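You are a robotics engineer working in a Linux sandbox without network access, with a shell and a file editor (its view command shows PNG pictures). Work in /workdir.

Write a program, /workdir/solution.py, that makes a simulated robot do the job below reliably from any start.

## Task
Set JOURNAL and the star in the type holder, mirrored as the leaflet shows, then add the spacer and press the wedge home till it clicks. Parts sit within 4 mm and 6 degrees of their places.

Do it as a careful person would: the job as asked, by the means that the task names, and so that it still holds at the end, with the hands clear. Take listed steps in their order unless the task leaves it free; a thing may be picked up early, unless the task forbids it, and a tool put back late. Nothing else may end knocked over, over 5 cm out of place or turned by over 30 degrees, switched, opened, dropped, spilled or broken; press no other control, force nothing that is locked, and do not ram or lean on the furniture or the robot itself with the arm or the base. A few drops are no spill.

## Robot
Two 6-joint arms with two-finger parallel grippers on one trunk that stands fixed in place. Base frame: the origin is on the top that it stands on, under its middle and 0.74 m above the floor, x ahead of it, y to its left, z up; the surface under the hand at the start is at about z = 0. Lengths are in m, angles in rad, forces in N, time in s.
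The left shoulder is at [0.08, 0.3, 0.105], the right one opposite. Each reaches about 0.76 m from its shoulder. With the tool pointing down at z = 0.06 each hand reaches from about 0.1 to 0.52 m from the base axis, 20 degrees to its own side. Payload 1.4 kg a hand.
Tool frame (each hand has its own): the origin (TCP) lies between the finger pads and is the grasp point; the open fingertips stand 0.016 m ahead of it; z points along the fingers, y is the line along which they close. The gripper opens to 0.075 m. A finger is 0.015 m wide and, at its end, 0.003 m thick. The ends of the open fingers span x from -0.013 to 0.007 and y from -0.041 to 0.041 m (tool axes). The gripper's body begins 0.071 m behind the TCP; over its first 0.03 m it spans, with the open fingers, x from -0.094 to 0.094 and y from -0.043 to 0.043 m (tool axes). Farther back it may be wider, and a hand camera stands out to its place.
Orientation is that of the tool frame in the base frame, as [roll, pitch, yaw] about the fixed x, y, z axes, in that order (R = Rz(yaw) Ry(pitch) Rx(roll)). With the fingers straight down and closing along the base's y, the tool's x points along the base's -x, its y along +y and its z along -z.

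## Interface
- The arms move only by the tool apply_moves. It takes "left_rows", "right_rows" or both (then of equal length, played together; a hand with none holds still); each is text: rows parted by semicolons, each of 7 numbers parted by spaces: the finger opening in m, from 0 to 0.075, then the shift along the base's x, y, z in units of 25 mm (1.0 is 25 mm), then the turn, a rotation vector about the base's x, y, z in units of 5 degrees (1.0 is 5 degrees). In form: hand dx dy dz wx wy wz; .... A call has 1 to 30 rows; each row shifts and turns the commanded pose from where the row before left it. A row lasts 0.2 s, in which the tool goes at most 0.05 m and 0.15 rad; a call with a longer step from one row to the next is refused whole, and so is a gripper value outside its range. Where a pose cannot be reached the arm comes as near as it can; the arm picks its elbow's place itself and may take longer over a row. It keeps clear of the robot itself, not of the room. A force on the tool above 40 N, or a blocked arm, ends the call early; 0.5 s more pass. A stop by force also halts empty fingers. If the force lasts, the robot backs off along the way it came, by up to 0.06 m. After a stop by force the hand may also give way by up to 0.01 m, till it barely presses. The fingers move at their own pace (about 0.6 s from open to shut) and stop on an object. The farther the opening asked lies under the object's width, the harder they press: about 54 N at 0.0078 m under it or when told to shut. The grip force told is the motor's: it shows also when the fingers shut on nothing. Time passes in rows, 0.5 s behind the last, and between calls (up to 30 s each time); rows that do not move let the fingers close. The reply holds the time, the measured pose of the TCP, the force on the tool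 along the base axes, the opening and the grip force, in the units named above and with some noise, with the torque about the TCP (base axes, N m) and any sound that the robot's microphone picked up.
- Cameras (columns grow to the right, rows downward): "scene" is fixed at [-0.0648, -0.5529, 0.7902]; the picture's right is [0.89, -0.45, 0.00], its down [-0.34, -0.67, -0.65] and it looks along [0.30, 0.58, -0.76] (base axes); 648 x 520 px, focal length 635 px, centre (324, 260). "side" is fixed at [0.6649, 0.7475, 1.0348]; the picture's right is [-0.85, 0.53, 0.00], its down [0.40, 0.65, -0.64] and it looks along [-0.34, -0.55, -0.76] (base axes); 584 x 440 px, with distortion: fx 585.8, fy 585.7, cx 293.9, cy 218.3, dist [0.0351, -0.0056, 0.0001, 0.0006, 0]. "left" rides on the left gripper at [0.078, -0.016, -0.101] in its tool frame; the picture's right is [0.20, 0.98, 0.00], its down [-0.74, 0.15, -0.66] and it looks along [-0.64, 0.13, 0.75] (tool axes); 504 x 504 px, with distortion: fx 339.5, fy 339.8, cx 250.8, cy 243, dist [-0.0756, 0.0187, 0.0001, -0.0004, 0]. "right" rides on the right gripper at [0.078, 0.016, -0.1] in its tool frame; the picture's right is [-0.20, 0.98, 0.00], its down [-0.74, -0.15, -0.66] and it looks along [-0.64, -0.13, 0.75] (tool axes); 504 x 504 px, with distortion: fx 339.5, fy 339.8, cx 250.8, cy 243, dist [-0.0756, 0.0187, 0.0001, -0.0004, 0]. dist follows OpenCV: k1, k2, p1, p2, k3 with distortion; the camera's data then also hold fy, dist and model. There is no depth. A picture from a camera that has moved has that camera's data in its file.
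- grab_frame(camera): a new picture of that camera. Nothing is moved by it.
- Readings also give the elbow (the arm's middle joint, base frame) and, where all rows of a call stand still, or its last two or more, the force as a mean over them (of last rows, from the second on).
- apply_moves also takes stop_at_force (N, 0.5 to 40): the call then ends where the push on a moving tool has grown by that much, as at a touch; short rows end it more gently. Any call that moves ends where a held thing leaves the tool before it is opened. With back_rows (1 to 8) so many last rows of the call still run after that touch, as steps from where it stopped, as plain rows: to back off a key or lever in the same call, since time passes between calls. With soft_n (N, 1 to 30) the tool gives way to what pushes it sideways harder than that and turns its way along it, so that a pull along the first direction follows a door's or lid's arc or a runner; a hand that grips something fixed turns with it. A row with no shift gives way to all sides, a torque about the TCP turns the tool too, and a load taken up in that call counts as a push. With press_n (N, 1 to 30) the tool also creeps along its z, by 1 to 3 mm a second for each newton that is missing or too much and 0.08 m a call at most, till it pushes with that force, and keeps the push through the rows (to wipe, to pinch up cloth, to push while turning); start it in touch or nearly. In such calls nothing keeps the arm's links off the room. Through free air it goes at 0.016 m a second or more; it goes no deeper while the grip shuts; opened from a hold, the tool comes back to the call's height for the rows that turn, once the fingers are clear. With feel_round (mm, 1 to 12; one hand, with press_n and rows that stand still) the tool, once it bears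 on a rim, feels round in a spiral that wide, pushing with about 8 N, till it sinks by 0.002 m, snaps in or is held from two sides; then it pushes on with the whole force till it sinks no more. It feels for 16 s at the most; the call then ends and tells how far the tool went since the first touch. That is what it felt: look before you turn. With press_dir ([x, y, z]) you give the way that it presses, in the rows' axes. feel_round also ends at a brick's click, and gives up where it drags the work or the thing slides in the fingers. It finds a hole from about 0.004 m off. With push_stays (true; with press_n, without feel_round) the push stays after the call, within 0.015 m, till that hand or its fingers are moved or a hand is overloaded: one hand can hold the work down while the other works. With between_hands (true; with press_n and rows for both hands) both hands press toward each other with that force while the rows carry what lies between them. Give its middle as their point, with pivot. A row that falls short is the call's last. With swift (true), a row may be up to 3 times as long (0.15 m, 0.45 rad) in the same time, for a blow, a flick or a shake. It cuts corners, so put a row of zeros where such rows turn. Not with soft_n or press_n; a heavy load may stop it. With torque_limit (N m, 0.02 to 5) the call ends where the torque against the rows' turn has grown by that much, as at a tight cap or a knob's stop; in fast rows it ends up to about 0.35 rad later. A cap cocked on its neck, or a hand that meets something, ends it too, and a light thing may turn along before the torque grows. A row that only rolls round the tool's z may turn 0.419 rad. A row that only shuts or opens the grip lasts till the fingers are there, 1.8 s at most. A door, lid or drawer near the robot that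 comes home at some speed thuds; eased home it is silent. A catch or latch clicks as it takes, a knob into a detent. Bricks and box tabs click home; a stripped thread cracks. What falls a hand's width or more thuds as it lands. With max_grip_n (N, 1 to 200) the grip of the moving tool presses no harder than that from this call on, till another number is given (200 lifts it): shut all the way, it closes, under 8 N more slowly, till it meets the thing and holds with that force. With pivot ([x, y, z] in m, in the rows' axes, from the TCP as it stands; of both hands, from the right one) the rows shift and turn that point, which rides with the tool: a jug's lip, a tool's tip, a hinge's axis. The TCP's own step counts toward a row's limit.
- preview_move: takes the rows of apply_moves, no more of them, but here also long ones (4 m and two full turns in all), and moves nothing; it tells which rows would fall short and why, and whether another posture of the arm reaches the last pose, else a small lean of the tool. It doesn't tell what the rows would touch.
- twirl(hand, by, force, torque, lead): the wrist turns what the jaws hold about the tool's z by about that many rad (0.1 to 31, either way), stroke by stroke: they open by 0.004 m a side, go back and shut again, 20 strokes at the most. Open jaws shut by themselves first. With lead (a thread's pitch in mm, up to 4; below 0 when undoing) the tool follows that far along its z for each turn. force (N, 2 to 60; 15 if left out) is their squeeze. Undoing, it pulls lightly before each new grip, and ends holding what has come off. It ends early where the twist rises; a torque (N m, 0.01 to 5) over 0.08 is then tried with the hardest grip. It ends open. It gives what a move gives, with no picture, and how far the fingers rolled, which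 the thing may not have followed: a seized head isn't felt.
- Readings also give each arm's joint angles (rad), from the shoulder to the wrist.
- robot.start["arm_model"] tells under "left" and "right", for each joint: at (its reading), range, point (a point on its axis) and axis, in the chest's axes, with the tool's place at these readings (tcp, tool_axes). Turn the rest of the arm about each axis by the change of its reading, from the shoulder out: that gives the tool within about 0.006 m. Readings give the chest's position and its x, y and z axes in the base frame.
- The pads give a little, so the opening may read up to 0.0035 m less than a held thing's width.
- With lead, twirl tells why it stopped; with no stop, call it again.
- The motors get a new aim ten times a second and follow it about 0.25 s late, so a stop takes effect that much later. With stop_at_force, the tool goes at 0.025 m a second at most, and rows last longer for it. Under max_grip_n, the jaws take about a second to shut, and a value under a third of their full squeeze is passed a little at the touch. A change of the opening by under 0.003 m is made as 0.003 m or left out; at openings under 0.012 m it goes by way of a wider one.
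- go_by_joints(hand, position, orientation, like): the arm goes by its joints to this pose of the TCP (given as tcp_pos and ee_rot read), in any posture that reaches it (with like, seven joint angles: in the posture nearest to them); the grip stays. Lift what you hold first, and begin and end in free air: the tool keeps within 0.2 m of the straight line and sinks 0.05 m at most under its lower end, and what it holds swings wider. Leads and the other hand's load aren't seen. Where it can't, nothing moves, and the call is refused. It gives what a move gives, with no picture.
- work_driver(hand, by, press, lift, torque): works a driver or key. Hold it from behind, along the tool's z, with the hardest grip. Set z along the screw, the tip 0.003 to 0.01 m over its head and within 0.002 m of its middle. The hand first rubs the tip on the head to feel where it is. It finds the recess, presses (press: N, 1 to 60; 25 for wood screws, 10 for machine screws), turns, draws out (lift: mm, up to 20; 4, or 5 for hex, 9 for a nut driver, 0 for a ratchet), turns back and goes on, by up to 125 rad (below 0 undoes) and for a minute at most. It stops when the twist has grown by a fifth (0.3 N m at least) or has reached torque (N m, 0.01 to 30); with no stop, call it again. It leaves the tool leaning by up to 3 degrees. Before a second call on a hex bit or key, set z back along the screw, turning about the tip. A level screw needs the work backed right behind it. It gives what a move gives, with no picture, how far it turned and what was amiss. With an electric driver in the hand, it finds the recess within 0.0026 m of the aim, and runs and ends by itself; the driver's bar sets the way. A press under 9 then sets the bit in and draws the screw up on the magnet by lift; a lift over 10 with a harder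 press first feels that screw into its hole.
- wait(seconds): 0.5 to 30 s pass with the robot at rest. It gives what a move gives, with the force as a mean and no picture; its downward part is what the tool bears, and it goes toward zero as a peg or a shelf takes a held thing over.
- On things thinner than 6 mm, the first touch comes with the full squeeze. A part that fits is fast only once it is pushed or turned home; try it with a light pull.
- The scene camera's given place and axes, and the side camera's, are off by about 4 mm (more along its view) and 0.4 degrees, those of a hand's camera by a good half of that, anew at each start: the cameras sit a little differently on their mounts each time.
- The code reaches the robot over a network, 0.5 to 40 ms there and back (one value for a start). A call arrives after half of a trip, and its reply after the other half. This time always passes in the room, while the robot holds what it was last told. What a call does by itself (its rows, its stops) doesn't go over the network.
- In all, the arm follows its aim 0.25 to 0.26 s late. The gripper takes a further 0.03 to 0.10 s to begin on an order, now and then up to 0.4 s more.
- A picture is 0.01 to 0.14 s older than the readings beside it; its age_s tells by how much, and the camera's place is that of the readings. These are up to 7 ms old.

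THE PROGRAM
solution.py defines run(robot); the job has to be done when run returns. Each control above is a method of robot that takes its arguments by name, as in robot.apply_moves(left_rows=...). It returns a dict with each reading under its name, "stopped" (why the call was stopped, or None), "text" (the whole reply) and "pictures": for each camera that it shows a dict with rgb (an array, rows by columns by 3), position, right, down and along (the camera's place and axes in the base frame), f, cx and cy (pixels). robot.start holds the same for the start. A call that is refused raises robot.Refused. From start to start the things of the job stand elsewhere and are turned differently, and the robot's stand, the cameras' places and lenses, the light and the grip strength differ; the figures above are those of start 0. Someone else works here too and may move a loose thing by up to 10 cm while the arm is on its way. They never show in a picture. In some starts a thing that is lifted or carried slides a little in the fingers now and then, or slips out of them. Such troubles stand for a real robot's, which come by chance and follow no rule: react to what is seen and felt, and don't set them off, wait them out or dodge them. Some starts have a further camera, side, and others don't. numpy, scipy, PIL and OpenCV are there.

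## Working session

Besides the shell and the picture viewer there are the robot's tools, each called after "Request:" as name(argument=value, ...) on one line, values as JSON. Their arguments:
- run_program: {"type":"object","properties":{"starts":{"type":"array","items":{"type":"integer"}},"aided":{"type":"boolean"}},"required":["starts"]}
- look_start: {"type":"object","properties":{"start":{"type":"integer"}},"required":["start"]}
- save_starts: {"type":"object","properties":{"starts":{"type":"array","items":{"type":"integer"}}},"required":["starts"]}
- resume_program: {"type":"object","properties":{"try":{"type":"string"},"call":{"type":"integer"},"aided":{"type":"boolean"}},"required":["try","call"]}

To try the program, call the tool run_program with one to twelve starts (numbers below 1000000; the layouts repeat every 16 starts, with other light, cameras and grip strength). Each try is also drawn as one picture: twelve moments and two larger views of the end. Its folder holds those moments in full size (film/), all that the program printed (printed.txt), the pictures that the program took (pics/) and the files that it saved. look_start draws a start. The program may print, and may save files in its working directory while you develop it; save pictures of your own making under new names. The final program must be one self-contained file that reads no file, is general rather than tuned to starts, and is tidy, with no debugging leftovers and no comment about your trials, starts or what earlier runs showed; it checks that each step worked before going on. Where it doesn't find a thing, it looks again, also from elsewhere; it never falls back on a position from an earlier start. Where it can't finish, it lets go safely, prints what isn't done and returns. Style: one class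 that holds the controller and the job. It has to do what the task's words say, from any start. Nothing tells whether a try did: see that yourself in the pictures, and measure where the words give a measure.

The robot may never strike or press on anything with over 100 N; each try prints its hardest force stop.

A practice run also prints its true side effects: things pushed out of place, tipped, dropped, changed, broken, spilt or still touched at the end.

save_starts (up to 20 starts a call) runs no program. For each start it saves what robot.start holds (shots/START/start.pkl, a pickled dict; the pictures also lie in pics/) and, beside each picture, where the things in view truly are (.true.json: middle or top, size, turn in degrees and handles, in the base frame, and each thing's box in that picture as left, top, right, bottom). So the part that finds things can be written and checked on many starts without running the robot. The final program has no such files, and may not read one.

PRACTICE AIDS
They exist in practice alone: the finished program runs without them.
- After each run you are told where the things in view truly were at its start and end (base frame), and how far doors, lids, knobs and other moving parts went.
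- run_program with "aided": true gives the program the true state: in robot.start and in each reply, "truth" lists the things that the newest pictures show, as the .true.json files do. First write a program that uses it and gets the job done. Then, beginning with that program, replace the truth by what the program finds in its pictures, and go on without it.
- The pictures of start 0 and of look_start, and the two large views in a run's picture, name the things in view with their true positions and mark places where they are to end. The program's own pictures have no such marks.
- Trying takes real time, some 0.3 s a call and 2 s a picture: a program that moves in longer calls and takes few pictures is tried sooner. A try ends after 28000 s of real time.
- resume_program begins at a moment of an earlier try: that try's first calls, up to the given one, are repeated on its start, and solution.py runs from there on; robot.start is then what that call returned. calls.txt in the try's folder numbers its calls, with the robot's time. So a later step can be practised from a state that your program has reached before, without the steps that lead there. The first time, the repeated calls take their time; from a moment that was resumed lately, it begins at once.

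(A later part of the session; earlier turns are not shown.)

```bash
cd /workdir && cat src/a_head.py
```

```text
"""Sets JOURNAL, the star, the spacer and the wedge in the type holder.

The hand cameras fit edge models of the holder and the parts. One Kalman filter takes these fits
and learns both where the things are and how far each arm truly lies from its readings.
"""
import collections
import contextlib
import functools
import itertools
import re
from types import SimpleNamespace

import cv2
import numpy as np
from scipy.spatial import ConvexHull
from scipy.spatial.distance import cdist
from scipy.spatial.transform import Rotation

MM = 1e-3
DEG = np.pi / 180
UP = np.array([0.0, 0.0, 1.0])
HANDS = ("left", "right")

# The line in the leaflet's order, with each part's size (mm) along the channel, across it and up.
# A part's frame lies in its middle and, once the part is set, parallel to the holder's frame.
SIZES = {
    "J": (14.9, 25, 23), "O": (22.3, 25, 23), "U": (19.9, 25, 23), "R": (18.6, 25, 23),
    "N": (21, 25, 23), "A": (23.5, 25, 23), "L": (16.4, 25, 23), "star": (24.7, 25, 23),
    "spacer": (13, 25, 19), "wedge": (16, 25, 30),
}
COLOURS = {name: {"spacer": "grey", "wedge": "red"}.get(name, "brass") for name in SIZES}
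LARGEST_BLOB = {"brass": 3500, "red": 1600, "grey": 1000}  # square mm
# The share of a thing's edges that a fit has to find.
LEAST_MATCH = collections.defaultdict(lambda: 0.55, spacer=0.45, wedge=0.45, leaflet=0.45)
REVERSIBLE = ("O", "N", "spacer", "wedge")  # the same after half a turn
GLYPH_PIXEL = 0.7 * MM
# Outlines (x y x y ... in mm) of the mirrored faces; a second outline is a hole.
GLYPHS = {
@GLYPHS@
}

# Holder frame: on the table under the channel's middle, x to the first letter, y to the handle.
FLOOR, RAIL_TOP = 14 * MM, 23 * MM
CHANNEL = (97.5 * MM, 13 * MM)  # half length and half width
# The holder's plate, rails, stops and handle, each as its middle and half its size in mm.
HOLDER_BLOCKS = [
    ((0, 0, 7), (117, 37, 7)), ((0, 19, 11.5), (109.3, 6, 11.5)), ((0, -19, 11.5), (109.3, 6, 11.5)),
    ((103.4, 0, 11.5), (5.9, 13, 11.5)), ((-103.4, 0, 11.5), (5.9, 13, 11.5)), ((0, 96, 11), (11, 60, 11)),
]

# Marks for the coarse search: height, colour class, weight and a rectangle x0 x1 y0 y1, all in m.
HOLDER_MARKS = [
    (0.017, "grey", 1.0, -0.11, 0.11, -0.03, 0.03), (0.017, "mat", -2.0, -0.115, 0.115, -0.035, 0.035),
    (0.017, "brown", 1.5, -0.009, 0.009, 0.07, 0.152), (0.017, "mat", -0.5, -0.009, 0.009, 0.04, 0.152),
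    (0.017, "mat", 0.4, -0.12, 0.12, -0.06, -0.042), (0.017, "mat", 0.2, -0.12, -0.02, 0.042, 0.06),
    (0.017, "mat", 0.2, 0.02, 0.12, 0.042, 0.06), (0.017, "mat", 0.25, 0.122, 0.14, -0.035, 0.035),
    (0.017, "mat", 0.25, -0.14, -0.122, -0.035, 0.035),
]
# Leaflet frame: under the middle of its lower edge, y to where its board leans.
LEAFLET_SIZE, LEAFLET_LEAN = (0.42, 0.297), 26 * DEG
LEAFLET_MARKS = [(0.0, "mat", 1.0, -0.21, 0.21, -0.025, -0.005)] + [
    (z, colour, weight, x0, x1, z * np.tan(LEAFLET_LEAN) - 0.005, z * np.tan(LEAFLET_LEAN) + 0.005)
    for z in (0.015, 0.06, 0.12, 0.18, 0.25)
    for colour, weight, x0, x1 in (
        ("paper", 0.3, -0.205, 0.205), ("mat", -1.0, -0.205, 0.205), ("print", 0.3, -0.18, 0.18),
        ("mat", 0.15, -0.24, -0.215), ("mat", 0.15, 0.215, 0.24))
]

# A finger in the tool's frame (mm, y counted from its pad): the edges of its outline in the hand's
# camera, and its cross-sections as z, the x of its back and its thickness.
FINGER_EDGES = [
    ((-9.5, -0.35, 11), (-48.8, 2.2, -32)), ((6, 3.3, 13), (6, 7.4, -10)), ((6.2, 8.6, -14), (6.2, 22, -46)),
]
FINGER_SECTIONS = [(16.2, -4, 3), (-12, -31, 8), (-62, -76, 28)]
FINGER_FRONT = 7
FINGERTIP = np.array([1.5, 0, 16.2]) * MM

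# Points at the height of the table's top, on which its outline is mapped.
GROUND = np.dstack(np.mgrid[-0.6:1.4:0.01, -1.3:1.3:0.01, 0:1][..., 0])

WIDE_OPEN = 0.075
HOVER = 50 * MM  # how high the hand stays above the pose at which it takes or leaves a part
# Balls (x, y, z, radius) for the robot's pole and its foot.
POLE = np.array([(0, 0, z, 0.025) for z in np.arange(0.06, 0.9, 0.025)])
FOOT = [(0, 0, 0.02, 0.056), (0, 0, 0.06, 0.04)]

# Each arm's errors in the filter, as mean and standard deviation: joint offsets, sag per N m of weight,
# backlash, joint errors that change with the posture, the pose of its base and the pose of its camera.
ARM_ERRORS = np.concatenate([
    np.array([[0, 0, 0, 0, 0, 0], [2, 2, 2, 2, 2, 2]]) * DEG,
    np.array([[0, 0.1, 0.1, 0.8, 0.8, 0], [0, 0.1, 0.15, 0.4, 0.4, 0.5]]) * DEG,
    np.array([[-0.12, 0, 0, 0, 0, 0], [0.06, 0.02, 0.02, 0.04, 0.08, 0.15]]) * DEG,
    np.array([[0, 0, 0, 0, 0, 0], [0.1, 0.08, 0.12, 0.25, 0.25, 0.3]]) * DEG,
    np.array([[0, 0, 0, 0, 0, 0], [1.5 * MM, 1.5 * MM, 1.5 * MM, 0.3 * DEG, 0.3 * DEG, 0]]),
    np.array([[0, 0, 0, 0, 0, 0], [1.5 * MM, 1.5 * MM, 3 * MM, 0.25 * DEG, 0.25 * DEG, 0.25 * DEG]]),
], 1)
OFFSET, SAG, BACKLASH, DRIFT, BASE, MOUNT = (slice(first, first + 6) for first in range(0, 36, 6))
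FRICTION = np.array([0.13, 0.24, 0.27, 0.18, 0.21, 0.25]) * 0.8 * DEG  # how far a joint trails its command
STIFFNESS = np.array([80, 80, 80, 10, 10, 10])  # N m for each rad that a joint is off its command


# ---------------------------------------------------------------------------------------- geometry

def turn(axis, angle):
    """Rotation matrices about the x (0), y (1) or z (2) axis; the angle may be an array."""
    angle = np.asarray(angle, float)
    i, j = (axis + 1) % 3, (axis + 2) % 3
    matrix = np.zeros(angle.shape + (3, 3))
    matrix[..., axis, axis] = 1
    matrix[..., i, i] = matrix[..., j, j] = np.cos(angle)
    matrix[..., j, i] = np.sin(angle)
    matrix[..., i, j] = -np.sin(angle)
    return matrix


def pose(rotation=np.eye(3), position=(0, 0, 0)):
    rotation, position = np.asarray(rotation, float), np.asarray(position, float)
    matrix = np.zeros(np.broadcast_shapes(rotation.shape[:-2], position.shape[:-1]) + (4, 4))
    matrix[..., :3, :3], matrix[..., :3, 3], matrix[..., 3, 3] = rotation, position, 1
    return matrix


def shift(x=0.0, y=0.0, z=0.0):
    return pose(position=(x, y, z))


def inverse(matrix):
    back = matrix[..., :3, :3].swapaxes(-1, -2)
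    return pose(back, -(back @ matrix[..., :3, 3:])[..., 0])


def carry(matrix, points):
    """Points moved by a pose, or by each of several poses."""
    origin = matrix[:3, 3] if matrix.ndim == 2 else matrix[..., None, :3, 3]
    return np.asarray(points) @ matrix[..., :3, :3].swapaxes(-1, -2) + origin


def twist(vector):
    """The pose of a shift and a rotation vector."""
    rotation = Rotation.from_rotvec(np.array(vector[..., 3:]).reshape(-1, 3)).as_matrix()
    return pose(rotation.reshape(vector.shape[:-1] + (3, 3)), vector[..., :3])


def untwist(matrix):
    rotation = Rotation.from_matrix(matrix[..., :3, :3].reshape(-1, 3, 3)).as_rotvec()
    return np.concatenate([matrix[..., :3, 3], rotation.reshape(matrix.shape[:-2] + (3,))], -1)


def nudged(matrix, vector):
    """A pose shifted, and turned about its own origin, along the axes of its parent frame."""
    return pose(twist(vector)[..., :3, :3] @ matrix[..., :3, :3], matrix[..., :3, 3] + vector[..., :3])


def difference(goal, start):
    """The vector by which start has to be nudged to become goal."""
    rotation = goal[..., :3, :3] @ start[..., :3, :3].swapaxes(-1, -2)
    return untwist(pose(rotation, goal[..., :3, 3] - start[..., :3, 3]))


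def length(vectors):
    return np.linalg.norm(vectors, axis=-1)


def spread(x, y, z, about_x, about_y, about_z):
    """Standard deviations of a pose, from mm and degrees."""
    return np.array([x * MM, y * MM, z * MM, about_x * DEG, about_y * DEG, about_z * DEG])


def pointing(heading, lean=0.0):
    """The tool turned down with its camera looking along heading, the fingers leaning that way."""
    return turn(2, heading) @ turn(1, np.pi - np.asarray(lean))


def squared(matrix, axis):
    """The pose turned by the least that lays one of its own axes along this axis of its parent frame."""
    own = np.abs(matrix[axis, :3]).argmax()
    correction = Rotation.align_vectors(np.eye(3)[axis] * np.sign(matrix[axis, own]), matrix[:3, own])[0]
    return pose(correction.as_matrix() @ matrix[:3, :3], matrix[:3, 3])


def corners(half, middle=(0, 0, 0)):
    return np.array(list(itertools.product((-1, 1), repeat=3))) * half + middle


def box_distance(points, frame, half):
    outside = np.abs(carry(inverse(frame), points)) - half
    return length(np.maximum(outside, 0)) + np.minimum(outside.max(-1), 0)


def faces_of(points):
    return np.unique(ConvexHull(points).equations.round(7), axis=0)


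def hidden(points, eye, faces):
    """Whether a convex solid lies between the points and the eye."""
    height = points @ faces[:, :3].T + faces[:, 3] + 0.2 * MM
    rate = (eye - points) @ faces[:, :3].T
    crossing = -height / np.where(np.abs(rate) < 1e-12, 1e-12, rate)
    return np.where(rate < 0, crossing, 0).max(1).clip(0) < np.where(rate >= 0, crossing, 1).min(1)


# ------------------------------------------------------------------------------------------ models

def edge_model(segments, spacing):
    """Points along segments (start, end, whether its left side is the bright one)."""
    points, directions, bright = [], [], []
    for start, end, flag in segments:
        step = np.subtract(end, start)
        count = max(1, int(length(step) / spacing))
        for share in (np.arange(count) + 0.5) / count:
            points.append(start + share * step)
            directions.append(step / length(step))
            bright.append(flag)
    return SimpleNamespace(points=np.array(points), directions=np.array(directions), bright=np.array(bright, bool))


def glyph_outlines(name):
    return [np.array(text.split(), float).reshape(-1, 2) * MM for text in GLYPHS.get(name, ())]


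def part_model(name):
    x, y, z = np.array(SIZES[name]) / 2
    levels, marks = [(x, y, -z), (x, y, z)], []
    if name == "wedge":
        levels = [(5.7, 10.65, -z), (x + 0.15, y + 0.15, 3.2 - z), (x + 0.15, y + 0.15, z)]
        marks = [((-4 * side, rib + 0.7 * side, z), (4 * side, rib + 0.7 * side, z))
                 for rib in np.arange(-2, 3) * 3.95 for side in (1, -1)]
    if name in GLYPHS:
        levels = [(x, y, 1.2 - z), (x + 0.35, y + 0.35, z - 1.5), (x - 0.4, y - 0.4, z - 0.7)]
    rings = np.array(levels)[:, None] * [(1, 1, 1), (-1, 1, 1), (-1, -1, 1), (1, -1, 1)]
    plain = [(ring[i - 1], ring[i]) for ring in (rings[:1] if name in GLYPHS else rings) for i in range(4)]
    plain += [pair for low, high in zip(rings, rings[1:]) for pair in zip(low, high) if length(pair[1] - pair[0]) > 2]
    if name in GLYPHS:
        loops = [rings[1], rings[2, ::-1]] + [np.insert(line / MM, 2, z + 0.4, 1) for line in glyph_outlines(name)]
        marks = [(loop[i - 1], loop[i]) for loop in loops for i in range(len(loop))]
    model = edge_model([(np.array(a) * MM, np.array(b) * MM, bright)
                        for bright, lines in enumerate((plain, marks)) for a, b in lines], 1.5 * MM)
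    model.half, model.hull = np.array([x, y, z]) * MM, rings.reshape(-1, 3) * MM
    model.solids = [faces_of(model.hull)]
    return model


def place_of(name):
    """The part's pose in the holder: the leaflet spreads the line evenly over the channel."""
    widths = np.array([size[0] for size in SIZES.values()]) * MM
    gap, index = (2 * CHANNEL[0] - widths.sum()) / (len(widths) + 1), list(SIZES).index(name)
    along = CHANNEL[0] - widths[:index].sum() - widths[index] / 2 - (index + 1) * gap
    return shift(along, 0, FLOOR + SIZES[name][2] * MM / 2)


def twins_of(name):
    """The turns that leave the part looking the same."""
    turns = [np.eye(3), turn(2, np.pi), turn(0, np.pi), turn(1, np.pi)]
    return pose(turns[:4 if name == "spacer" else 2 if name in REVERSIBLE else 1])


def grasps_of(model):
    """Poses of the tool in the part's frame, on two faces or on two opposite edges, and a cost for a thin hold."""
    tips = np.array(list(itertools.product((-7, -4, 0, 4, 8), [0], (-5, -3.5, -2.5, -1, 1)))) * MM
    leans = np.r_[-55, -51, np.arange(-45, 46, 7.5)] * DEG
    holds = (pose(turn(1, leans))[:, None] @ pose(position=tips - FINGERTIP)).reshape(-1, 4, 4)
    pads = carry(holds, np.array([(x, 0, z) for z in np.arange(15, -8, -2) for x in np.arange(6, z - 20, -2)]) * MM)
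    tools, costs = [], []
    for resting in restings():
        x, y, z = model.half @ np.abs(resting)
        for skew, breadth, penalty in ((0, x, 0), (np.arctan2(x, y), 3 * MM, 3)):
            touching = np.all(np.abs(pads) < np.array([breadth, y, z]) - 0.5 * MM, -1)
            count = touching.sum(1)
            lever = length(np.einsum("gp,gpi->gi", touching, pads)) / count.clip(1)
            firm = count >= (11 if skew else 8)
            tools += list(pose(resting @ turn(2, skew)) @ holds[firm])
            costs += list(penalty + 30 / count[firm] + (lever[firm] / (10 * MM)) ** 2)
    return np.array(tools), np.array(costs)


def holder_model():
    (reach, width), floor, top = np.array(CHANNEL) / MM, FLOOR / MM, RAIL_TOP / MM
    lines = []
    for side in (1, -1):
        for x, y, z in ((116.6, 36.8, floor - 0.5), (109.3, 25.1, top), (109.3, 25.1, floor), (reach, width, floor)):
            lines += [((-x, side * y, z), (x, side * y, z)), ((side * x, -y, z), (side * x, y, z))]
        lines += [((-109, side * (width + 1), top), (109, side * (width + 1), top)),
                  ((-reach, side * width, top - 1), (reach, side * width, top - 1)),
                  ((side * reach, -width, top), (side * reach, width, top)),
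                  ((95.5, -31 + side * 4.3, floor), (81, -31, floor))]
    lines += [((x, -26.7, floor), (x, -35.3, floor)) for x in (32.4, 74.6, 95.5)]
    model = edge_model([(np.array(a) * MM, np.array(b) * MM, False) for a, b in lines], 3 * MM)
    blocks = [((116.6, 36.8, floor / 2 - 0.3), (0, 0, floor / 2)), ((9.5, 43, 9.5), (0, 112, 11))]
    model.solids = [faces_of(corners(half, middle) * MM) for half, middle in blocks]
    for side in (1, -1):
        profile = ((width, 0), (width, top - 1), (width + 1, top), (25.1, top), (25.1, 0))
        model.solids.append(faces_of(np.array([(x, side * y, z) for x in (-109.3, 109.3) for y, z in profile]) * MM))
        stop = corners(((109.3 - reach) / 2, width, top / 2), (side * (109.3 + reach) / 2, 0, top / 2))
        model.solids.append(faces_of(stop * MM))
    return model


def leaflet_model():
    """The lower outline of the leaflet's stand, each edge with the stand on its left as seen from above."""
    x, foot, board = LEAFLET_SIZE[0] / 2, np.array([0, 0.19, 0]), turn(0, -LEAFLET_LEAN) @ UP
    left, right = np.array([(-x, 0, 0), (x, 0, 0)])
    lines = [(left, right), (right, right + foot), (left + foot, left), (right, right + 0.1 * board),
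             (left + 0.1 * board, left)]
    model = edge_model([(*line, True) for line in lines], 3 * MM)
    model.solids = [faces_of([end + way for end in (left, right) for way in (0, foot, LEAFLET_SIZE[1] * board)])]
    return model


def with_handle(model, eye):
    """The holder's edge model with the outline of its round handle as seen from the eye."""
    axis = np.array([0, 0, 11 * MM])
    toward = (eye - axis) * [1, 0, 1]
    distance = np.linalg.norm(toward)
    toward /= distance
    segments = []
    for side, (radius, near, far) in itertools.product((1, -1), ((11, 72, 152), (4.7, 42, 62))):
        sine = radius * MM / distance
        rim = axis + radius * MM * (toward * sine + side * np.sqrt(1 - sine ** 2) * toward[::-1] * [1, 0, -1])
        segments.append((rim + [0, near * MM, 0], rim + [0, far * MM, 0], False))
    handle = edge_model(segments, 3 * MM)
    return SimpleNamespace(**{key: np.concatenate([getattr(model, key), value]) for key, value in vars(handle).items()})


def on_finger(points, side, opening):
    return (np.array(points) * MM + [0, opening / 2, 0]) * [1, side, 1]


def finger_model(opening):
    return edge_model([(*on_finger(edge, side, opening), False) for edge in FINGER_EDGES for side in (1, -1)], 1.5 * MM)


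def hand_hulls(opening):
    """The corners of convex solids that hold the fingers and the gripper's body."""
    rings = [[(x, y, z) for x in (back - 0.5, FINGER_FRONT + 0.5) for y in (0, thickness + 0.5)]
             for z, back, thickness in FINGER_SECTIONS]
    fingers = [on_finger(low + high, side, opening) for low, high in zip(rings, rings[1:]) for side in (1, -1)]
    return fingers + [corners((51, 70, 23), (-43, 0, -78)) * MM]


def hand_balls(opening, camera_side):
    """Balls that stand for the hand: x, y, z in the tool's frame, radius, and the berth that the robot gives them."""
    levels = np.array(FINGER_SECTIONS)[::-1].T
    finger = []
    for z in (16.2, 11, 4, -5, -16, -30, -46):
        back, thickness = np.interp(z, levels[0], levels[1]), np.interp(z, levels[0], levels[2])
        finger += [(x, y, z) for x in (FINGER_FRONT, back) for y in (0, thickness if x > 0 else 3)]
        finger += [((back + FINGER_FRONT) / 2, thickness, z)]
    balls = [(*point, 0, 15) for side in (1, -1) for point in on_finger(finger, side, opening) / MM]
    balls += [(x, y, -76, 16, 28) for x in (-79, -44, -8) for y in (-30, 0, 30)]
    balls += [(-94, y, -62, 0, 28) for y in (-30, 0, 30)]
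    balls += [(x, camera_side * 16 + y, z, 0, 3) for x, z in ((86, -93), (100, -109.5)) for y in (-18, 18)]
    balls += [(84, camera_side * 16, -110, 15, 3), (50, 0, -112, 16, 3), (15, 0, -108, 16, 3), (-44, 0, -120, 34, 3)]
    return np.array(balls) * MM


@functools.cache
def glyph_picture(name):
    """The face of a letter as a small picture, with y growing along the rows."""
    size = (np.array(SIZES[name][:2]) - 1.6) * MM // GLYPH_PIXEL
    picture = np.zeros((int(size[1]) * 8, int(size[0]) * 8), np.uint8)
    cv2.fillPoly(picture, [np.int32(8 * line / GLYPH_PIXEL + 4 * size) for line in glyph_outlines(name)], 255)
    return cv2.GaussianBlur(cv2.resize(picture, np.int32(size), interpolation=cv2.INTER_AREA).astype("f4"), (0, 0), 0.6)


def restings():
    """The 24 ways in which a block's axes can lie along the axes of another frame."""
    return Rotation.create_group("O").as_matrix().round()


# ---------------------------------------------------------------------------------------- pictures

def project(picture, points):
    """Pixels of points given in the camera's frame."""
    depth = np.maximum(points[..., 2], 1e-3)
    x, y = points[..., 0] / depth, points[..., 1] / depth
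    k1, k2, p1, p2, k3 = picture.get("dist", np.zeros(5))
    square = np.minimum(x * x + y * y, 2.0)
    scale = 1 + square * (k1 + square * (k2 + square * k3))
    u = x * scale + 2 * p1 * x * y + p2 * (square + 2 * x * x)
    v = y * scale + p1 * (square + 2 * y * y) + 2 * p2 * x * y
    return np.stack([picture["cx"] + picture["f"] * u, picture["cy"] + picture.get("fy", picture["f"]) * v], -1)


def ray(picture, pixels):
    """The unit rays through pixels in the camera's frame."""
    lens = np.array([[picture["f"], 0, picture["cx"]], [0, picture.get("fy", picture["f"]), picture["cy"]], [0, 0, 1]])
    flat = cv2.undistortPoints(pixels.reshape(-1, 1, 2).copy(), lens, np.array(picture.get("dist", np.zeros(5)), float))
    directions = np.insert(flat.reshape(pixels.shape), 2, 1, axis=-1)
    return directions / length(directions)[..., None]


def camera_of(picture):
    left, _, right = np.linalg.svd(np.array([picture[axis] for axis in ("right", "down", "along")]).T)
    return pose(left @ right, picture["position"])


def sample(image, pixels):
    """The image at these pixels, and zero beyond its border."""
    grid = np.float32(pixels.clip(-1e4, 1e4))
    if grid.ndim == 2:
        return cv2.remap(image, grid[None], None, cv2.INTER_LINEAR)[0]
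    return cv2.remap(image, grid, None, cv2.INTER_LINEAR)


def colour_classes(rgb, usable):
    """Masks of the colours that matter, told by how they differ from the green of the table."""
    smooth = cv2.GaussianBlur(np.float32(rgb), (0, 0), 1.0)
    logs = np.log(smooth + 3)
    red, blue, light = logs[..., 0] - logs[..., 1], logs[..., 2] - logs[..., 1], logs[..., 1]
    green = usable & (red < -0.15) & (blue < -0.03) & (blue > -0.5)
    table_seen = green.sum() > 500
    red, blue, light = (layer - np.median(layer[green if table_seen else usable]) for layer in (red, blue, light))
    neutral = (red > 0.2) & (red < 0.8) & (blue > -0.1)
    rough = cv2.blur(np.abs(light - cv2.GaussianBlur(light, (0, 0), 3)), (15, 15))
    classes = {
        "mat": (np.abs(red) < 0.2) & (np.abs(blue) < 0.25) & table_seen,
        "grey": neutral & (blue > 0.05),
        "paper": neutral & (light > 0.15),
        "print": neutral & (light > -0.2) & (rough > 0.035),
        "brown": (red > 0.45) & (blue < 0.1) & (blue > -0.6) & (light < 0),
        "brass": (blue < -0.22) & (red > 0.1) & (red - blue > 0.55) & (red < 1.2),
        "red": (red > 0.9) & (blue > -0.15),
    }
    return {name: np.float32(mask & usable) for name, mask in classes.items()}


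def edge_steps(image, pixels, normals, bright, reach, keep):
    """Offsets and strengths of the clearest colour steps along the normals through the pixels."""
    across = np.arange(-reach - 2.5, reach + 2.51, 0.5)
    tangents = normals[:, ::-1] * [1, -1]
    lines = pixels[:, None] + normals[:, None] * across[:, None]
    profile = np.mean([sample(image, lines + tangents[:, None] * along) for along in (-1.5, 0, 1.5)], 0)
    slope = (2 * (profile[:, 3:-1] - profile[:, 1:-3]) + profile[:, 4:] - profile[:, :-4]) / 4
    size = np.where(bright[:, None], slope.mean(-1).clip(0), np.sqrt((slope ** 2).mean(-1)))
    before, at, after = size[:, :-2], size[:, 1:-1], size[:, 2:]
    level = profile[:, 3:-3].mean(-1) + 0.2 * image[::8, ::8].mean()
    peaks = np.where((at > before) & (at >= after), at / level, 0)
    offsets = across[3:-3] + 0.25 * (before - after) / np.minimum(before - 2 * at + after, -1e-6)
    best = np.argsort(-peaks, 1)[:, :keep]
    strength = np.take_along_axis(peaks, best, 1) ** 2
    return np.take_along_axis(offsets, best, 1), strength / (strength + 0.05 ** 2)


def align(jacobian, offsets, strengths, guess, prior, prior_mean, widths):
    """The pose step that lays model points on colour steps, with softly chosen, narrowing matches."""
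    for width in widths:
        weights = strengths * np.exp(-0.5 * ((offsets - (jacobian @ guess)[:, None]) / width) ** 2)
        total = weights.sum(1)
        aims = (weights * offsets).sum(1) / np.maximum(total, 1e-12)
        trust = 0.3 * total / (total + 0.15) / width ** 2
        information, pull = jacobian.T @ (jacobian * trust[:, None]), jacobian.T @ (trust * aims)
        guess = np.linalg.solve(information + prior, pull + prior @ prior_mean)
    match = (strengths * np.exp(-0.5 * (offsets - (jacobian @ guess)[:, None]) ** 2)).max(1)
    return SimpleNamespace(step=guess, information=information, pull=pull, match=match, score=match.mean())


def fit_edges(view, model, guess, covariance, solids=(), tries=6):
    """Fits an edge model near a guess of its pose in the camera's frame.

    Solids that may hide it come as pairs of a pose in the camera's frame and their faces.
    The result holds the pose, how well it matches, and what the picture alone says with its covariance.
    """
    random = np.random.default_rng(0)
    prior, place, result = np.linalg.inv(covariance), guess, None
    for stage in range(3):
        points = carry(place, model.points)
        pixels = project(view.picture, points)
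        along = project(view.picture, carry(place, model.points + model.directions * MM)) - pixels
        inside = (points[:, 2] > 0.03) & (np.hypot(points[:, 0], points[:, 1]) < 1.3 * points[:, 2])
        shown = np.ones(len(points), bool)
        for frame, faces in solids:
            frame = inverse(place if frame is None else frame)
            shown &= ~hidden(carry(frame, points), frame[:3, 3], faces)
        seen = shown & inside & (sample(view.depth, pixels) > points[:, 2])
        if seen.sum() < 20:
            return None
        pixels, own = pixels[seen], model.points[seen]
        normals = along[seen, ::-1] * [1, -1] / np.linalg.norm(along[seen], axis=1, keepdims=True).clip(1e-9)
        moved = project(view.picture, carry(place @ twist(np.eye(6) * 1e-5), own))
        jacobian = ((moved - pixels) * normals).sum(-1).T / 1e-5
        doubt = np.sqrt(np.mean(np.sum(jacobian @ covariance * jacobian, 1)))
        reach = (int(np.clip(2.5 * doubt + 3, 5, 36)), 6 if doubt > 4 else 4, 3)[stage]
        offsets, strengths = edge_steps(view.image, pixels, normals, model.bright[seen], reach, 4 + reach // 7)
        widths = np.geomspace(max(reach / 4.5, 1), 0.8 if stage == 2 else 1.1, 5 + reach // 6)
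        starts = [np.zeros(6)]
        if reach > 4:
            scatter = np.linalg.cholesky(np.linalg.inv(prior + jacobian.T @ jacobian / len(own) * (5 / reach) ** 2))
            starts += [scatter @ random.normal(size=6) for _ in range(tries if stage == 0 else tries // 4)]
        home = -untwist(inverse(guess) @ place)
        result = max((align(jacobian, offsets, strengths, start, prior, home, widths) for start in starts),
                     key=lambda fit: fit.score - 0.001 * (fit.step - home) @ prior @ (fit.step - home))
        anchor, place = place, place @ twist(result.step)
    loose = np.diag(spread(30, 30, 30, 20, 20, 20) ** -2.0)
    result.covariance = np.linalg.inv(result.information + loose)
    result.measured = anchor @ twist(result.covariance @ (result.pull + loose @ result.step))
    result.pose, result.share = place, seen.sum() / shown.sum()
    result.outline = np.average(result.match, weights=np.where(model.bright[seen], 0.05, 1))
    return result


def coarse_search(views, marks, allowed, pixel=0.005):
    """The level pose at an allowed point of the table at which the marks agree best with the views' colours."""
    xs, ys = np.arange(-0.35, 1.05, pixel), np.arange(-1.0, 1.0, pixel)
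    maps = {}
    for height in {mark[0] for mark in marks}:
        grid = np.stack([*np.meshgrid(xs, ys), np.full((len(ys), len(xs)), height)], -1)
        pixels = [project(view.picture, carry(inverse(view.camera), grid)) for view in views]
        cover = sum(sample(view.free, at) for view, at in zip(views, pixels)).clip(1)
        for colour in {mark[1] for mark in marks if mark[0] == height}:
            maps[height, colour] = sum(sample(view.colours[colour], at) for view, at in zip(views, pixels)) / cover
    radius = int(np.abs([mark[3:] for mark in marks]).max() * 1.3 / pixel)
    offsets = np.stack(np.meshgrid(*[np.arange(-radius, radius + 1) * pixel] * 2), -1)
    within = allowed(np.dstack(np.meshgrid(xs, ys))) & (np.hypot(*np.meshgrid(xs, ys)) < 0.9)

    def best_at(heading):
        x, y = np.moveaxis(offsets @ turn(2, heading)[:2, :2], -1, 0)
        kernels = {key: np.zeros(x.shape, "f4") for key in maps}
        for height, colour, weight, x0, x1, y0, y1 in marks:
            area = (x >= x0) & (x <= x1) & (y >= y0) & (y <= y1)
            kernels[height, colour] += area * np.float32(weight / area.sum())
        score = within * sum(cv2.filter2D(maps[key], -1, kernels[key], borderType=cv2.BORDER_CONSTANT) for key in maps)
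        row, column = np.unravel_index(score.argmax(), score.shape)
        return score.max(), heading, xs[column], ys[row]

    rough = max(best_at(heading) for heading in np.arange(0, 360, 10) * DEG)
    _, heading, x, y = max(best_at(rough[1] + offset) for offset in np.arange(-6, 7, 2) * DEG)
    return pose(turn(2, heading), (x, y, 0))
```

```bash
cd /workdir && cat src/b_find.py src/c_arm.py
```

```text
def render(view, solids, margin=0.0):
    """For each pixel, the distance to the nearest of these placed solids and a number for the face seen there."""
    height, width = view.image.shape[:2]
    rays = np.float32(ray(view.picture, np.dstack(np.mgrid[0.5:height:2, 0.5:width:2][::-1]))).transpose(2, 0, 1)
    distance, face = np.full(rays.shape[1:], 9, "f4"), np.zeros(rays.shape[1:], "f4")
    for number, (place, faces) in enumerate(solids, 1):
        eye = inverse(place) @ view.camera
        rate = np.tensordot(np.float32(faces[:, :3] @ eye[:3, :3]), rays, 1) + 1e-12
        crossing = np.float32(margin - faces[:, :3] @ eye[:3, 3] - faces[:, 3])[:, None, None] / rate
        entry = np.where(rate < 0, crossing, 0)
        hit = entry.max(0) < np.minimum(np.where(rate > 0, crossing, 9).min(0), distance)
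        distance[hit], face[hit] = entry[:, hit].max(0), 100 * number + entry[:, hit].argmax(0)
    return [cv2.resize(layer, (width, height), interpolation=cv2.INTER_NEAREST) for layer in (distance, face)]


def find_blobs(view, colour, known):
    """Patches of a part's colour and size outside the known ones, each with the spot where the part would stand."""
    found, free = [], view.free * ~known
    mask = cv2.morphologyEx(np.uint8(view.colours[colour] * free), cv2.MORPH_CLOSE, np.ones((5, 5), np.uint8))
    mask = cv2.morphologyEx(mask, cv2.MORPH_OPEN, np.ones((3, 3), np.uint8))
    for outline in cv2.findContours(mask, cv2.RETR_EXTERNAL, cv2.CHAIN_APPROX_NONE)[0]:
        if len(outline) < 12:
            continue
        patch = cv2.drawContours(np.zeros_like(mask), [outline], 0, 1, cv2.FILLED)
        sight = ray(view.picture, np.argwhere(patch).mean(0)[::-1])
        direction = view.camera[:3, :3] @ sight
        distance = (view.camera[2, 3] - 16 * MM) / max(-direction[2], 1e-3)
        area = patch.sum() * sight[2] ** 3 * (distance / view.picture["f"] / MM) ** 2
        rim = cv2.dilate(patch, np.ones((11, 11), np.uint8)) > cv2.dilate(patch, np.ones((5, 5), np.uint8))
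        ground = view.colours["mat"] + view.colours["grey"] * (colour != "grey")
        if direction[2] < -0.3 and 130 < area < LARGEST_BLOB[colour] and ground[rim].sum() > 0.5 * free[rim].sum():
            found.append(SimpleNamespace(colour=colour, spot=view.camera[:3, 3] + distance * direction,
                                         clear=view.free[rim].mean() > 0.9 and distance < 0.33))
    return found


def face_matches(view, place, names, play):
    """For each letter: how like its face the picture is within this play of a pose, its name and its best pose."""
    radius = int((11.5 * MM + play) / GLYPH_PIXEL)
    steps = np.arange(-radius, radius + 1) * GLYPH_PIXEL
    grid = np.stack(np.meshgrid(steps, steps, [SIZES["J"][2] * MM / 2]), -1)[:, :, 0]
    patch = sample(view.image, project(view.picture, carry(inverse(view.camera) @ place, grid)))
    brightness, matches = np.sqrt(patch[..., 1]), []
    for name in names:
        face = glyph_picture(name)
        _, likeness, _, corner = cv2.minMaxLoc(cv2.matchTemplate(brightness, face, cv2.TM_CCOEFF_NORMED))
        middle = corner + (np.array(face.shape[::-1]) - 1) / 2 - radius
        matches.append((likeness, name, place @ shift(*middle * GLYPH_PIXEL)))
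    return matches


def read_face(view, spot, names):
    """The likeness, name and pose of the letters that may stand upright near the spot, likeliest first."""
    middle = (*spot[:2], SIZES["J"][2] * MM / 2)
    rings = zip(*[face_matches(view, pose(turn(2, heading), middle), names, 11 * MM)
                  for heading in np.arange(0, 360, 6) * DEG])
    peaks = [ring[i] for ring in rings for i in range(-1, len(ring) - 1)
             if ring[i - 1][0] < ring[i][0] >= ring[i + 1][0]]
    return sorted(peaks, key=lambda match: -match[0])


def face_vote(view, name, place):
    """How much the picture speaks for the letter's face being at this pose, or against it if below zero."""
    sight = view.camera[:3, 3] - place[:3, 3]
    facing = place[:3, 2] @ sight / length(sight)
    if name not in GLYPHS or facing < 0.25:
        return 0.0
    return min(1.0, 4 * (facing - 0.25)) * (face_matches(view, place, [name], 2 * MM)[0][0] - 0.35 - 0.25 * facing)


def sight_spread(place, across, along, tilt, swivel, up):
    """The covariance of a pose in the camera's frame, from its spread across and along the line of sight
    and from that of its tilt and of its turn about up."""
    sight, up = place[:3, :3].T @ place[:3, 3], place[:3, :3].T @ up
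    covariance = np.diag([across] * 3 + [tilt] * 3) ** 2
    covariance[:3, :3] += np.outer(sight, sight) * along ** 2
    covariance[3:, 3:] += np.outer(up, up) * swivel ** 2
    return covariance


def clues(view, colour, alike, parts, holder):
    """Layers that tell of an unknown thing of this colour: where its colour or another is, where there are
    edges that the known solids don't explain, and how far away these solids are."""
    distance, face = render(view, parts + holder)
    others = np.max([view.colours[other] for other in ("mat", *LARGEST_BLOB) if other != colour], 0)
    area = view.colours[colour] * (render(view, alike, 1.5 * MM)[1] == 0) - others * (1 - view.colours[colour])
    logs = np.log(cv2.GaussianBlur(view.image, (0, 0), 1) + 0.2 * view.image.mean())
    slope = np.sqrt(np.mean(np.square(np.gradient(logs, axis=(0, 1))), (0, 3)))
    explained = cv2.morphologyEx(face, cv2.MORPH_GRADIENT, np.ones((5, 5), np.uint8)) > 0
    explained |= (face > 0) & (face < 100 * (len(parts) + 1))
    edges = slope ** 2 / (slope ** 2 + max(0.015, 3 * np.median(slope)) ** 2) - 0.2
    return np.dstack([cv2.GaussianBlur(area, (0, 0), 3.5), cv2.GaussianBlur(edges * view.free * ~explained, (0, 0), 1),
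                      distance])


def clue_scores(views, name, places):
    """How well the part's block agrees with the views' clues at each of these poses."""
    half, normals = np.array(SIZES[name]) / 2, np.r_[np.eye(3), -np.eye(3)]
    lattice = np.array([point for point in itertools.product(np.linspace(-1, 1, 5), repeat=3) if 1 in np.abs(point)])
    on_face = lattice @ normals.T == 1
    areas = on_face * np.tile(half.prod() / half, 2) / 2.0 ** (1 + on_face.sum(1, keepdims=True))
    total = np.zeros(len(places))
    for view in views:
        seen = inverse(view.camera) @ places
        points = np.float32(carry(seen, lattice * half * MM))
        area, edges, distance = np.moveaxis(sample(view.clues, project(view.picture, points)), -1, 0)
        facing = (-np.einsum("ni,nij->nj", seen[:, :3, 3], seen[:, :3, :3]) @ normals.T).clip(0)
        facing /= length(seen[:, :3, 3:].swapaxes(1, 2))
        mirroring = (name == "spacer") & (places[:, 2, :3] @ normals.T < 0.6)
        outline = ((facing > 0.1) @ on_face.T) * (on_face.sum(1) > 1)
        total += ((area * ((facing * ~mirroring) @ areas.T) + 12 * edges * outline)
                  * (length(points) < distance + 2 * MM)).sum(1)
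    return total / len(views)


def seen_at(view, name, place):
    """The pose shifted along the table to where this view has the part; the arms' errors differ from view to view."""
    shifts = np.mgrid[-22:23:2, -22:23:2, 0:1].reshape(3, -1).T
    places = pose(position=shifts * MM) @ place
    return places[np.argmax(clue_scores([view], name, places) - 0.4 * length(shifts) ** 2)]


def likely_poses(views, name, spot, radius, heights, random):
    """The poses near the spot that agree best with the clues: level on the table, and any way on those heights."""
    half, found = np.array(SIZES[name]) / 2 * MM, []
    for supports, freedom in (([0], [1, 1, 0, 0, 0, 1]), (heights, np.ones(6))):
        rotations = turn(2, random.uniform(0, np.pi / 2, 30000)) @ random.choice(restings(), 30000)
        lift = random.choice(supports, len(rotations)) + np.abs(rotations[:, 2]) @ half
        places = pose(rotations, np.c_[spot[:2] + random.uniform(-radius, radius, (len(lift), 2)), lift])
        votes = sum(sample(cv2.GaussianBlur(view.clues[..., :2].sum(-1), (0, 0), 9),
                           project(view.picture, carry(inverse(view.camera), places[:, :3, 3]))) for view in views)
        places = places[np.argsort(-votes)[:3000]]
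        scores = clue_scores(views, name, places)
        for count, size in zip(np.geomspace(150, 8, 12).astype(int), np.geomspace(1, 0.15, 12)):
            steps = random.normal(0, size * spread(3, 3, 3, 16, 16, 16), (count, 14, 6)) * freedom
            steps[:, 0] = 0
            broods = nudged(places[np.argsort(-scores)[:count], None], steps)
            broods[..., :2, 3] = broods[..., :2, 3].clip(spot[:2] - radius, spot[:2] + radius)
            broods[..., 2, 3] = np.maximum(broods[..., 2, 3], np.abs(broods[..., 2, :3]) @ half)
            scores = clue_scores(views, name, broods.reshape(-1, 4, 4)).reshape(count, -1)
            places, scores = broods[np.arange(count), scores.argmax(1)], scores.max(1)
        found.append((scores.max(), places[scores.argmax()]))
    return found


# -------------------------------------------------------------------------------------------- arms

def read_tool(reply, hand):
    return pose(Rotation.from_euler("xyz", reply[f"{hand}_ee_rot"]).as_matrix(), reply[f"{hand}_tcp_pos"])


def arm_geometry(start, hand):
    """An arm's sizes: it swings about z, three joints pitch it, one tilts the hand and one rolls it."""
    model, moving = start["arm_model"][hand], [0, 1, 3, 4, 5, 6]
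    chest = UP * start["chest position"][2]
    joints, points = np.array(model["at"])[moving], np.array(model["point"])[moving] + chest
    arm = SimpleNamespace(limits=np.array(model["range"])[moving].T, sign=np.sign(model["axis"][0][2]),
                          base=points[0] * [1, 1, 0], offset=np.zeros(3))
    flat = (points - arm.base) @ turn(2, arm.sign * joints[0]) * [1, 0, 1]
    links = np.diff(flat[1:5], axis=0)
    arm.shoulder = flat[1]
    arm.lengths = np.r_[length(links[:2]), links[2] @ turn(1, joints[1:4].sum()) @ UP]
    arm.bend = joints[1] + joints[2] - np.arctan2(links[1, 0], links[1, 2])
    arm.offset = carry(inverse(forward(arm, joints)), model["tcp"] + chest)
    return arm


def skeleton(arm, joints):
    """The shoulder, the elbow and the two wrist joints."""
    pitches = np.cumsum(joints[..., 1:4], -1) - [0, arm.bend, 0]
    links = np.stack([np.sin(pitches), 0 * pitches, np.cos(pitches)], -1) * arm.lengths[:, None]
    flat = arm.shoulder + np.tri(4, 3, -1) @ links
    return flat @ turn(2, -arm.sign * joints[..., 0]) + arm.base


def forward(arm, joints):
    rotation = (turn(2, arm.sign * joints[..., 0]) @ turn(1, joints[..., 1:4].sum(-1))
                @ turn(0, arm.sign * (joints[..., 4] - np.pi / 2)) @ turn(2, arm.sign * joints[..., 5]))
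    return pose(rotation, skeleton(arm, joints)[..., 3, :] + rotation @ arm.offset)


def solve(arm, tool):
    """The joints for poses of the tool, whatever their limits; NaN where the arm is too short."""
    wrist = tool[..., :3, 3] - tool[..., :3, :3] @ arm.offset - arm.base
    swing = np.arctan2(wrist[..., 1], wrist[..., 0])
    rotation = turn(2, -swing) @ tool[..., :3, :3]
    pitch = np.arctan2(rotation[..., 0, 2], rotation[..., 2, 2]) % (2 * np.pi)
    tilt, roll = -np.arcsin(rotation[..., 1, 2].clip(-1, 1)), np.arctan2(rotation[..., 1, 0], rotation[..., 1, 1])
    upper, fore, last = arm.lengths
    out = length(wrist[..., :2]) - arm.shoulder[0] - last * np.sin(pitch)
    up = wrist[..., 2] - arm.shoulder[2] - last * np.cos(pitch)
    cosine = (out ** 2 + up ** 2 - upper ** 2 - fore ** 2) / (2 * upper * fore)
    elbow = np.arccos(np.where(np.abs(cosine) < 1, cosine, np.nan))
    shoulder = np.arctan2(out, up) - np.arctan2(fore * np.sin(elbow), upper + fore * cosine)
    return np.stack([arm.sign * swing, shoulder, elbow + arm.bend, pitch - shoulder - elbow - arm.bend,
                     np.pi / 2 + arm.sign * tilt, arm.sign * roll], -1)


def leeway(arm, joints):
    """The angle left to the nearest joint limit, to a straight elbow or to a wrist above the base."""
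    limits = np.minimum(joints - arm.limits[0], arm.limits[1] - joints).min(-1)
    wrist = length((skeleton(arm, joints)[..., 3, :] - arm.base)[..., :2])
    return np.nan_to_num(np.min([limits, (joints[..., 2] - arm.bend - 0.2) / 2, (wrist - 0.08) * 4], 0), nan=-1)


def give(arm, joints, errors):
    """How far the joints truly stand from their readings."""
    pitches = np.cumsum(joints[..., 1:4], -1) - [0, arm.bend, 0]
    tilt, roll = arm.sign * (joints[..., 4] - np.pi / 2), arm.sign * joints[..., 5]
    tilted = turn(1, pitches[..., 2]) @ turn(0, tilt)
    lever = tilted @ turn(2, roll) @ [0.08, 0, 0.55]
    torque = np.cross(lever, -UP)
    pitching = np.cumsum((np.sin(pitches) * [7.5, 4.7, 0.8])[..., ::-1], -1)[..., ::-1] + lever[..., :1]
    wrist = arm.sign * np.einsum("...i,...ij->...j", torque, tilted[..., ::2])
    weight = np.concatenate([0 * lever[..., :1], pitching, wrist], -1)
    return errors[..., OFFSET] + errors[..., SAG] * weight + errors[..., BACKLASH] * arm.slack + errors[..., DRIFT]


def on_base(arm, errors):
    return shift(*arm.base) @ twist(errors[..., BASE]) @ shift(*-arm.base)


def true_tool(arm, joints, errors):
    return on_base(arm, errors) @ forward(arm, joints + give(arm, joints, errors))


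def link_balls(arm, joints):
    """Balls (x, y, z, radius, berth) along the upper arm, the forearm and the wrist."""
    places = np.r_[0:2:0.2, 2, 2.5, 3]
    shares = np.stack([np.interp(places, range(4), one) for one in np.eye(4)], 1)
    middles = shares @ skeleton(arm, joints)
    sizes = [(0.055 if abs(place - 1) < 0.3 else 0.04, 0.01) for place in places]
    return np.concatenate([middles, np.broadcast_to(sizes, middles.shape[:-1] + (2,))], -1)


def joint_path(arm, *stops):
    """A dense path through joint poses that keeps the tool's height from sagging or bulging between them."""
    legs = []
    for start, end in zip(stops, stops[1:]):
        plain = np.linspace(start, end, int(np.abs(end - start).max() / 0.04) + 2)
        tools = forward(arm, plain)
        tools[:, 2, 3] = np.linspace(tools[0, 2, 3], tools[-1, 2, 3], len(tools))
        level = solve(arm, tools)
        legs.append(level if leeway(arm, level).min() > min(0, leeway(arm, plain).min() - 0.01) else plain)
    return np.concatenate(legs)


def repeats(earlier, joints):
    """For each joint pose, how many of the earlier ones lie close to it."""
    return sum((length(joints - other) < 0.15 for other in earlier), np.zeros(joints.shape[:-1], int))


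def find_way(start, goal, stops, free):
    """Joint poses joined by free legs from start to goal: chains through the stops grow from both ends."""
    if free(start, goal):
        return [start, goal]
    trees = [[start]], [[goal]]
    for stop in stops:
        links = []
        for tree in trees:
            nearest = sorted(tree[1:], key=lambda chain: length(chain[-1] - stop))[:2]
            links += itertools.islice((chain for chain in [tree[0], *nearest] if free(chain[-1], stop)), 1)
            tree += [chain + [stop] for chain in links[-1:] if chain[0] is tree[0][0]]
        if len(links) == 2:
            way = [*links[0], stop, *links[1][::-1]]
            for middle in range(len(way) - 2, 0, -1):
                if free(way[middle - 1], way[middle + 1]):
                    del way[middle]
            return way
    return None


def timed(arm, path, stride):
    """One joint pose for each row along the path, easing in and out, and one more row to come to rest."""
    tools = forward(arm, path)
    steps = difference(tools[1:], tools[:-1])
    effort = np.max([length(steps[:, :3]) / stride, length(steps[:, 3:]) / min(0.12, 5 * stride),
                     np.abs(np.diff(path, axis=0)).max(1) / 0.16], 0)
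    done = np.r_[0, np.cumsum(effort + 1e-9)]
    pace = np.r_[0.5, np.ones(int(done[-1])), 0.5, 0]
    return np.stack([np.interp(np.cumsum(pace) / pace.sum() * done[-1], done, joint) for joint in path.T], 1)


def row_text(opening, tool, before):
    step = difference(tool, before) / spread(25, 25, 25, 5, 5, 5)
    return " ".join(f"{value:.5f}" for value in (opening, *step))
```

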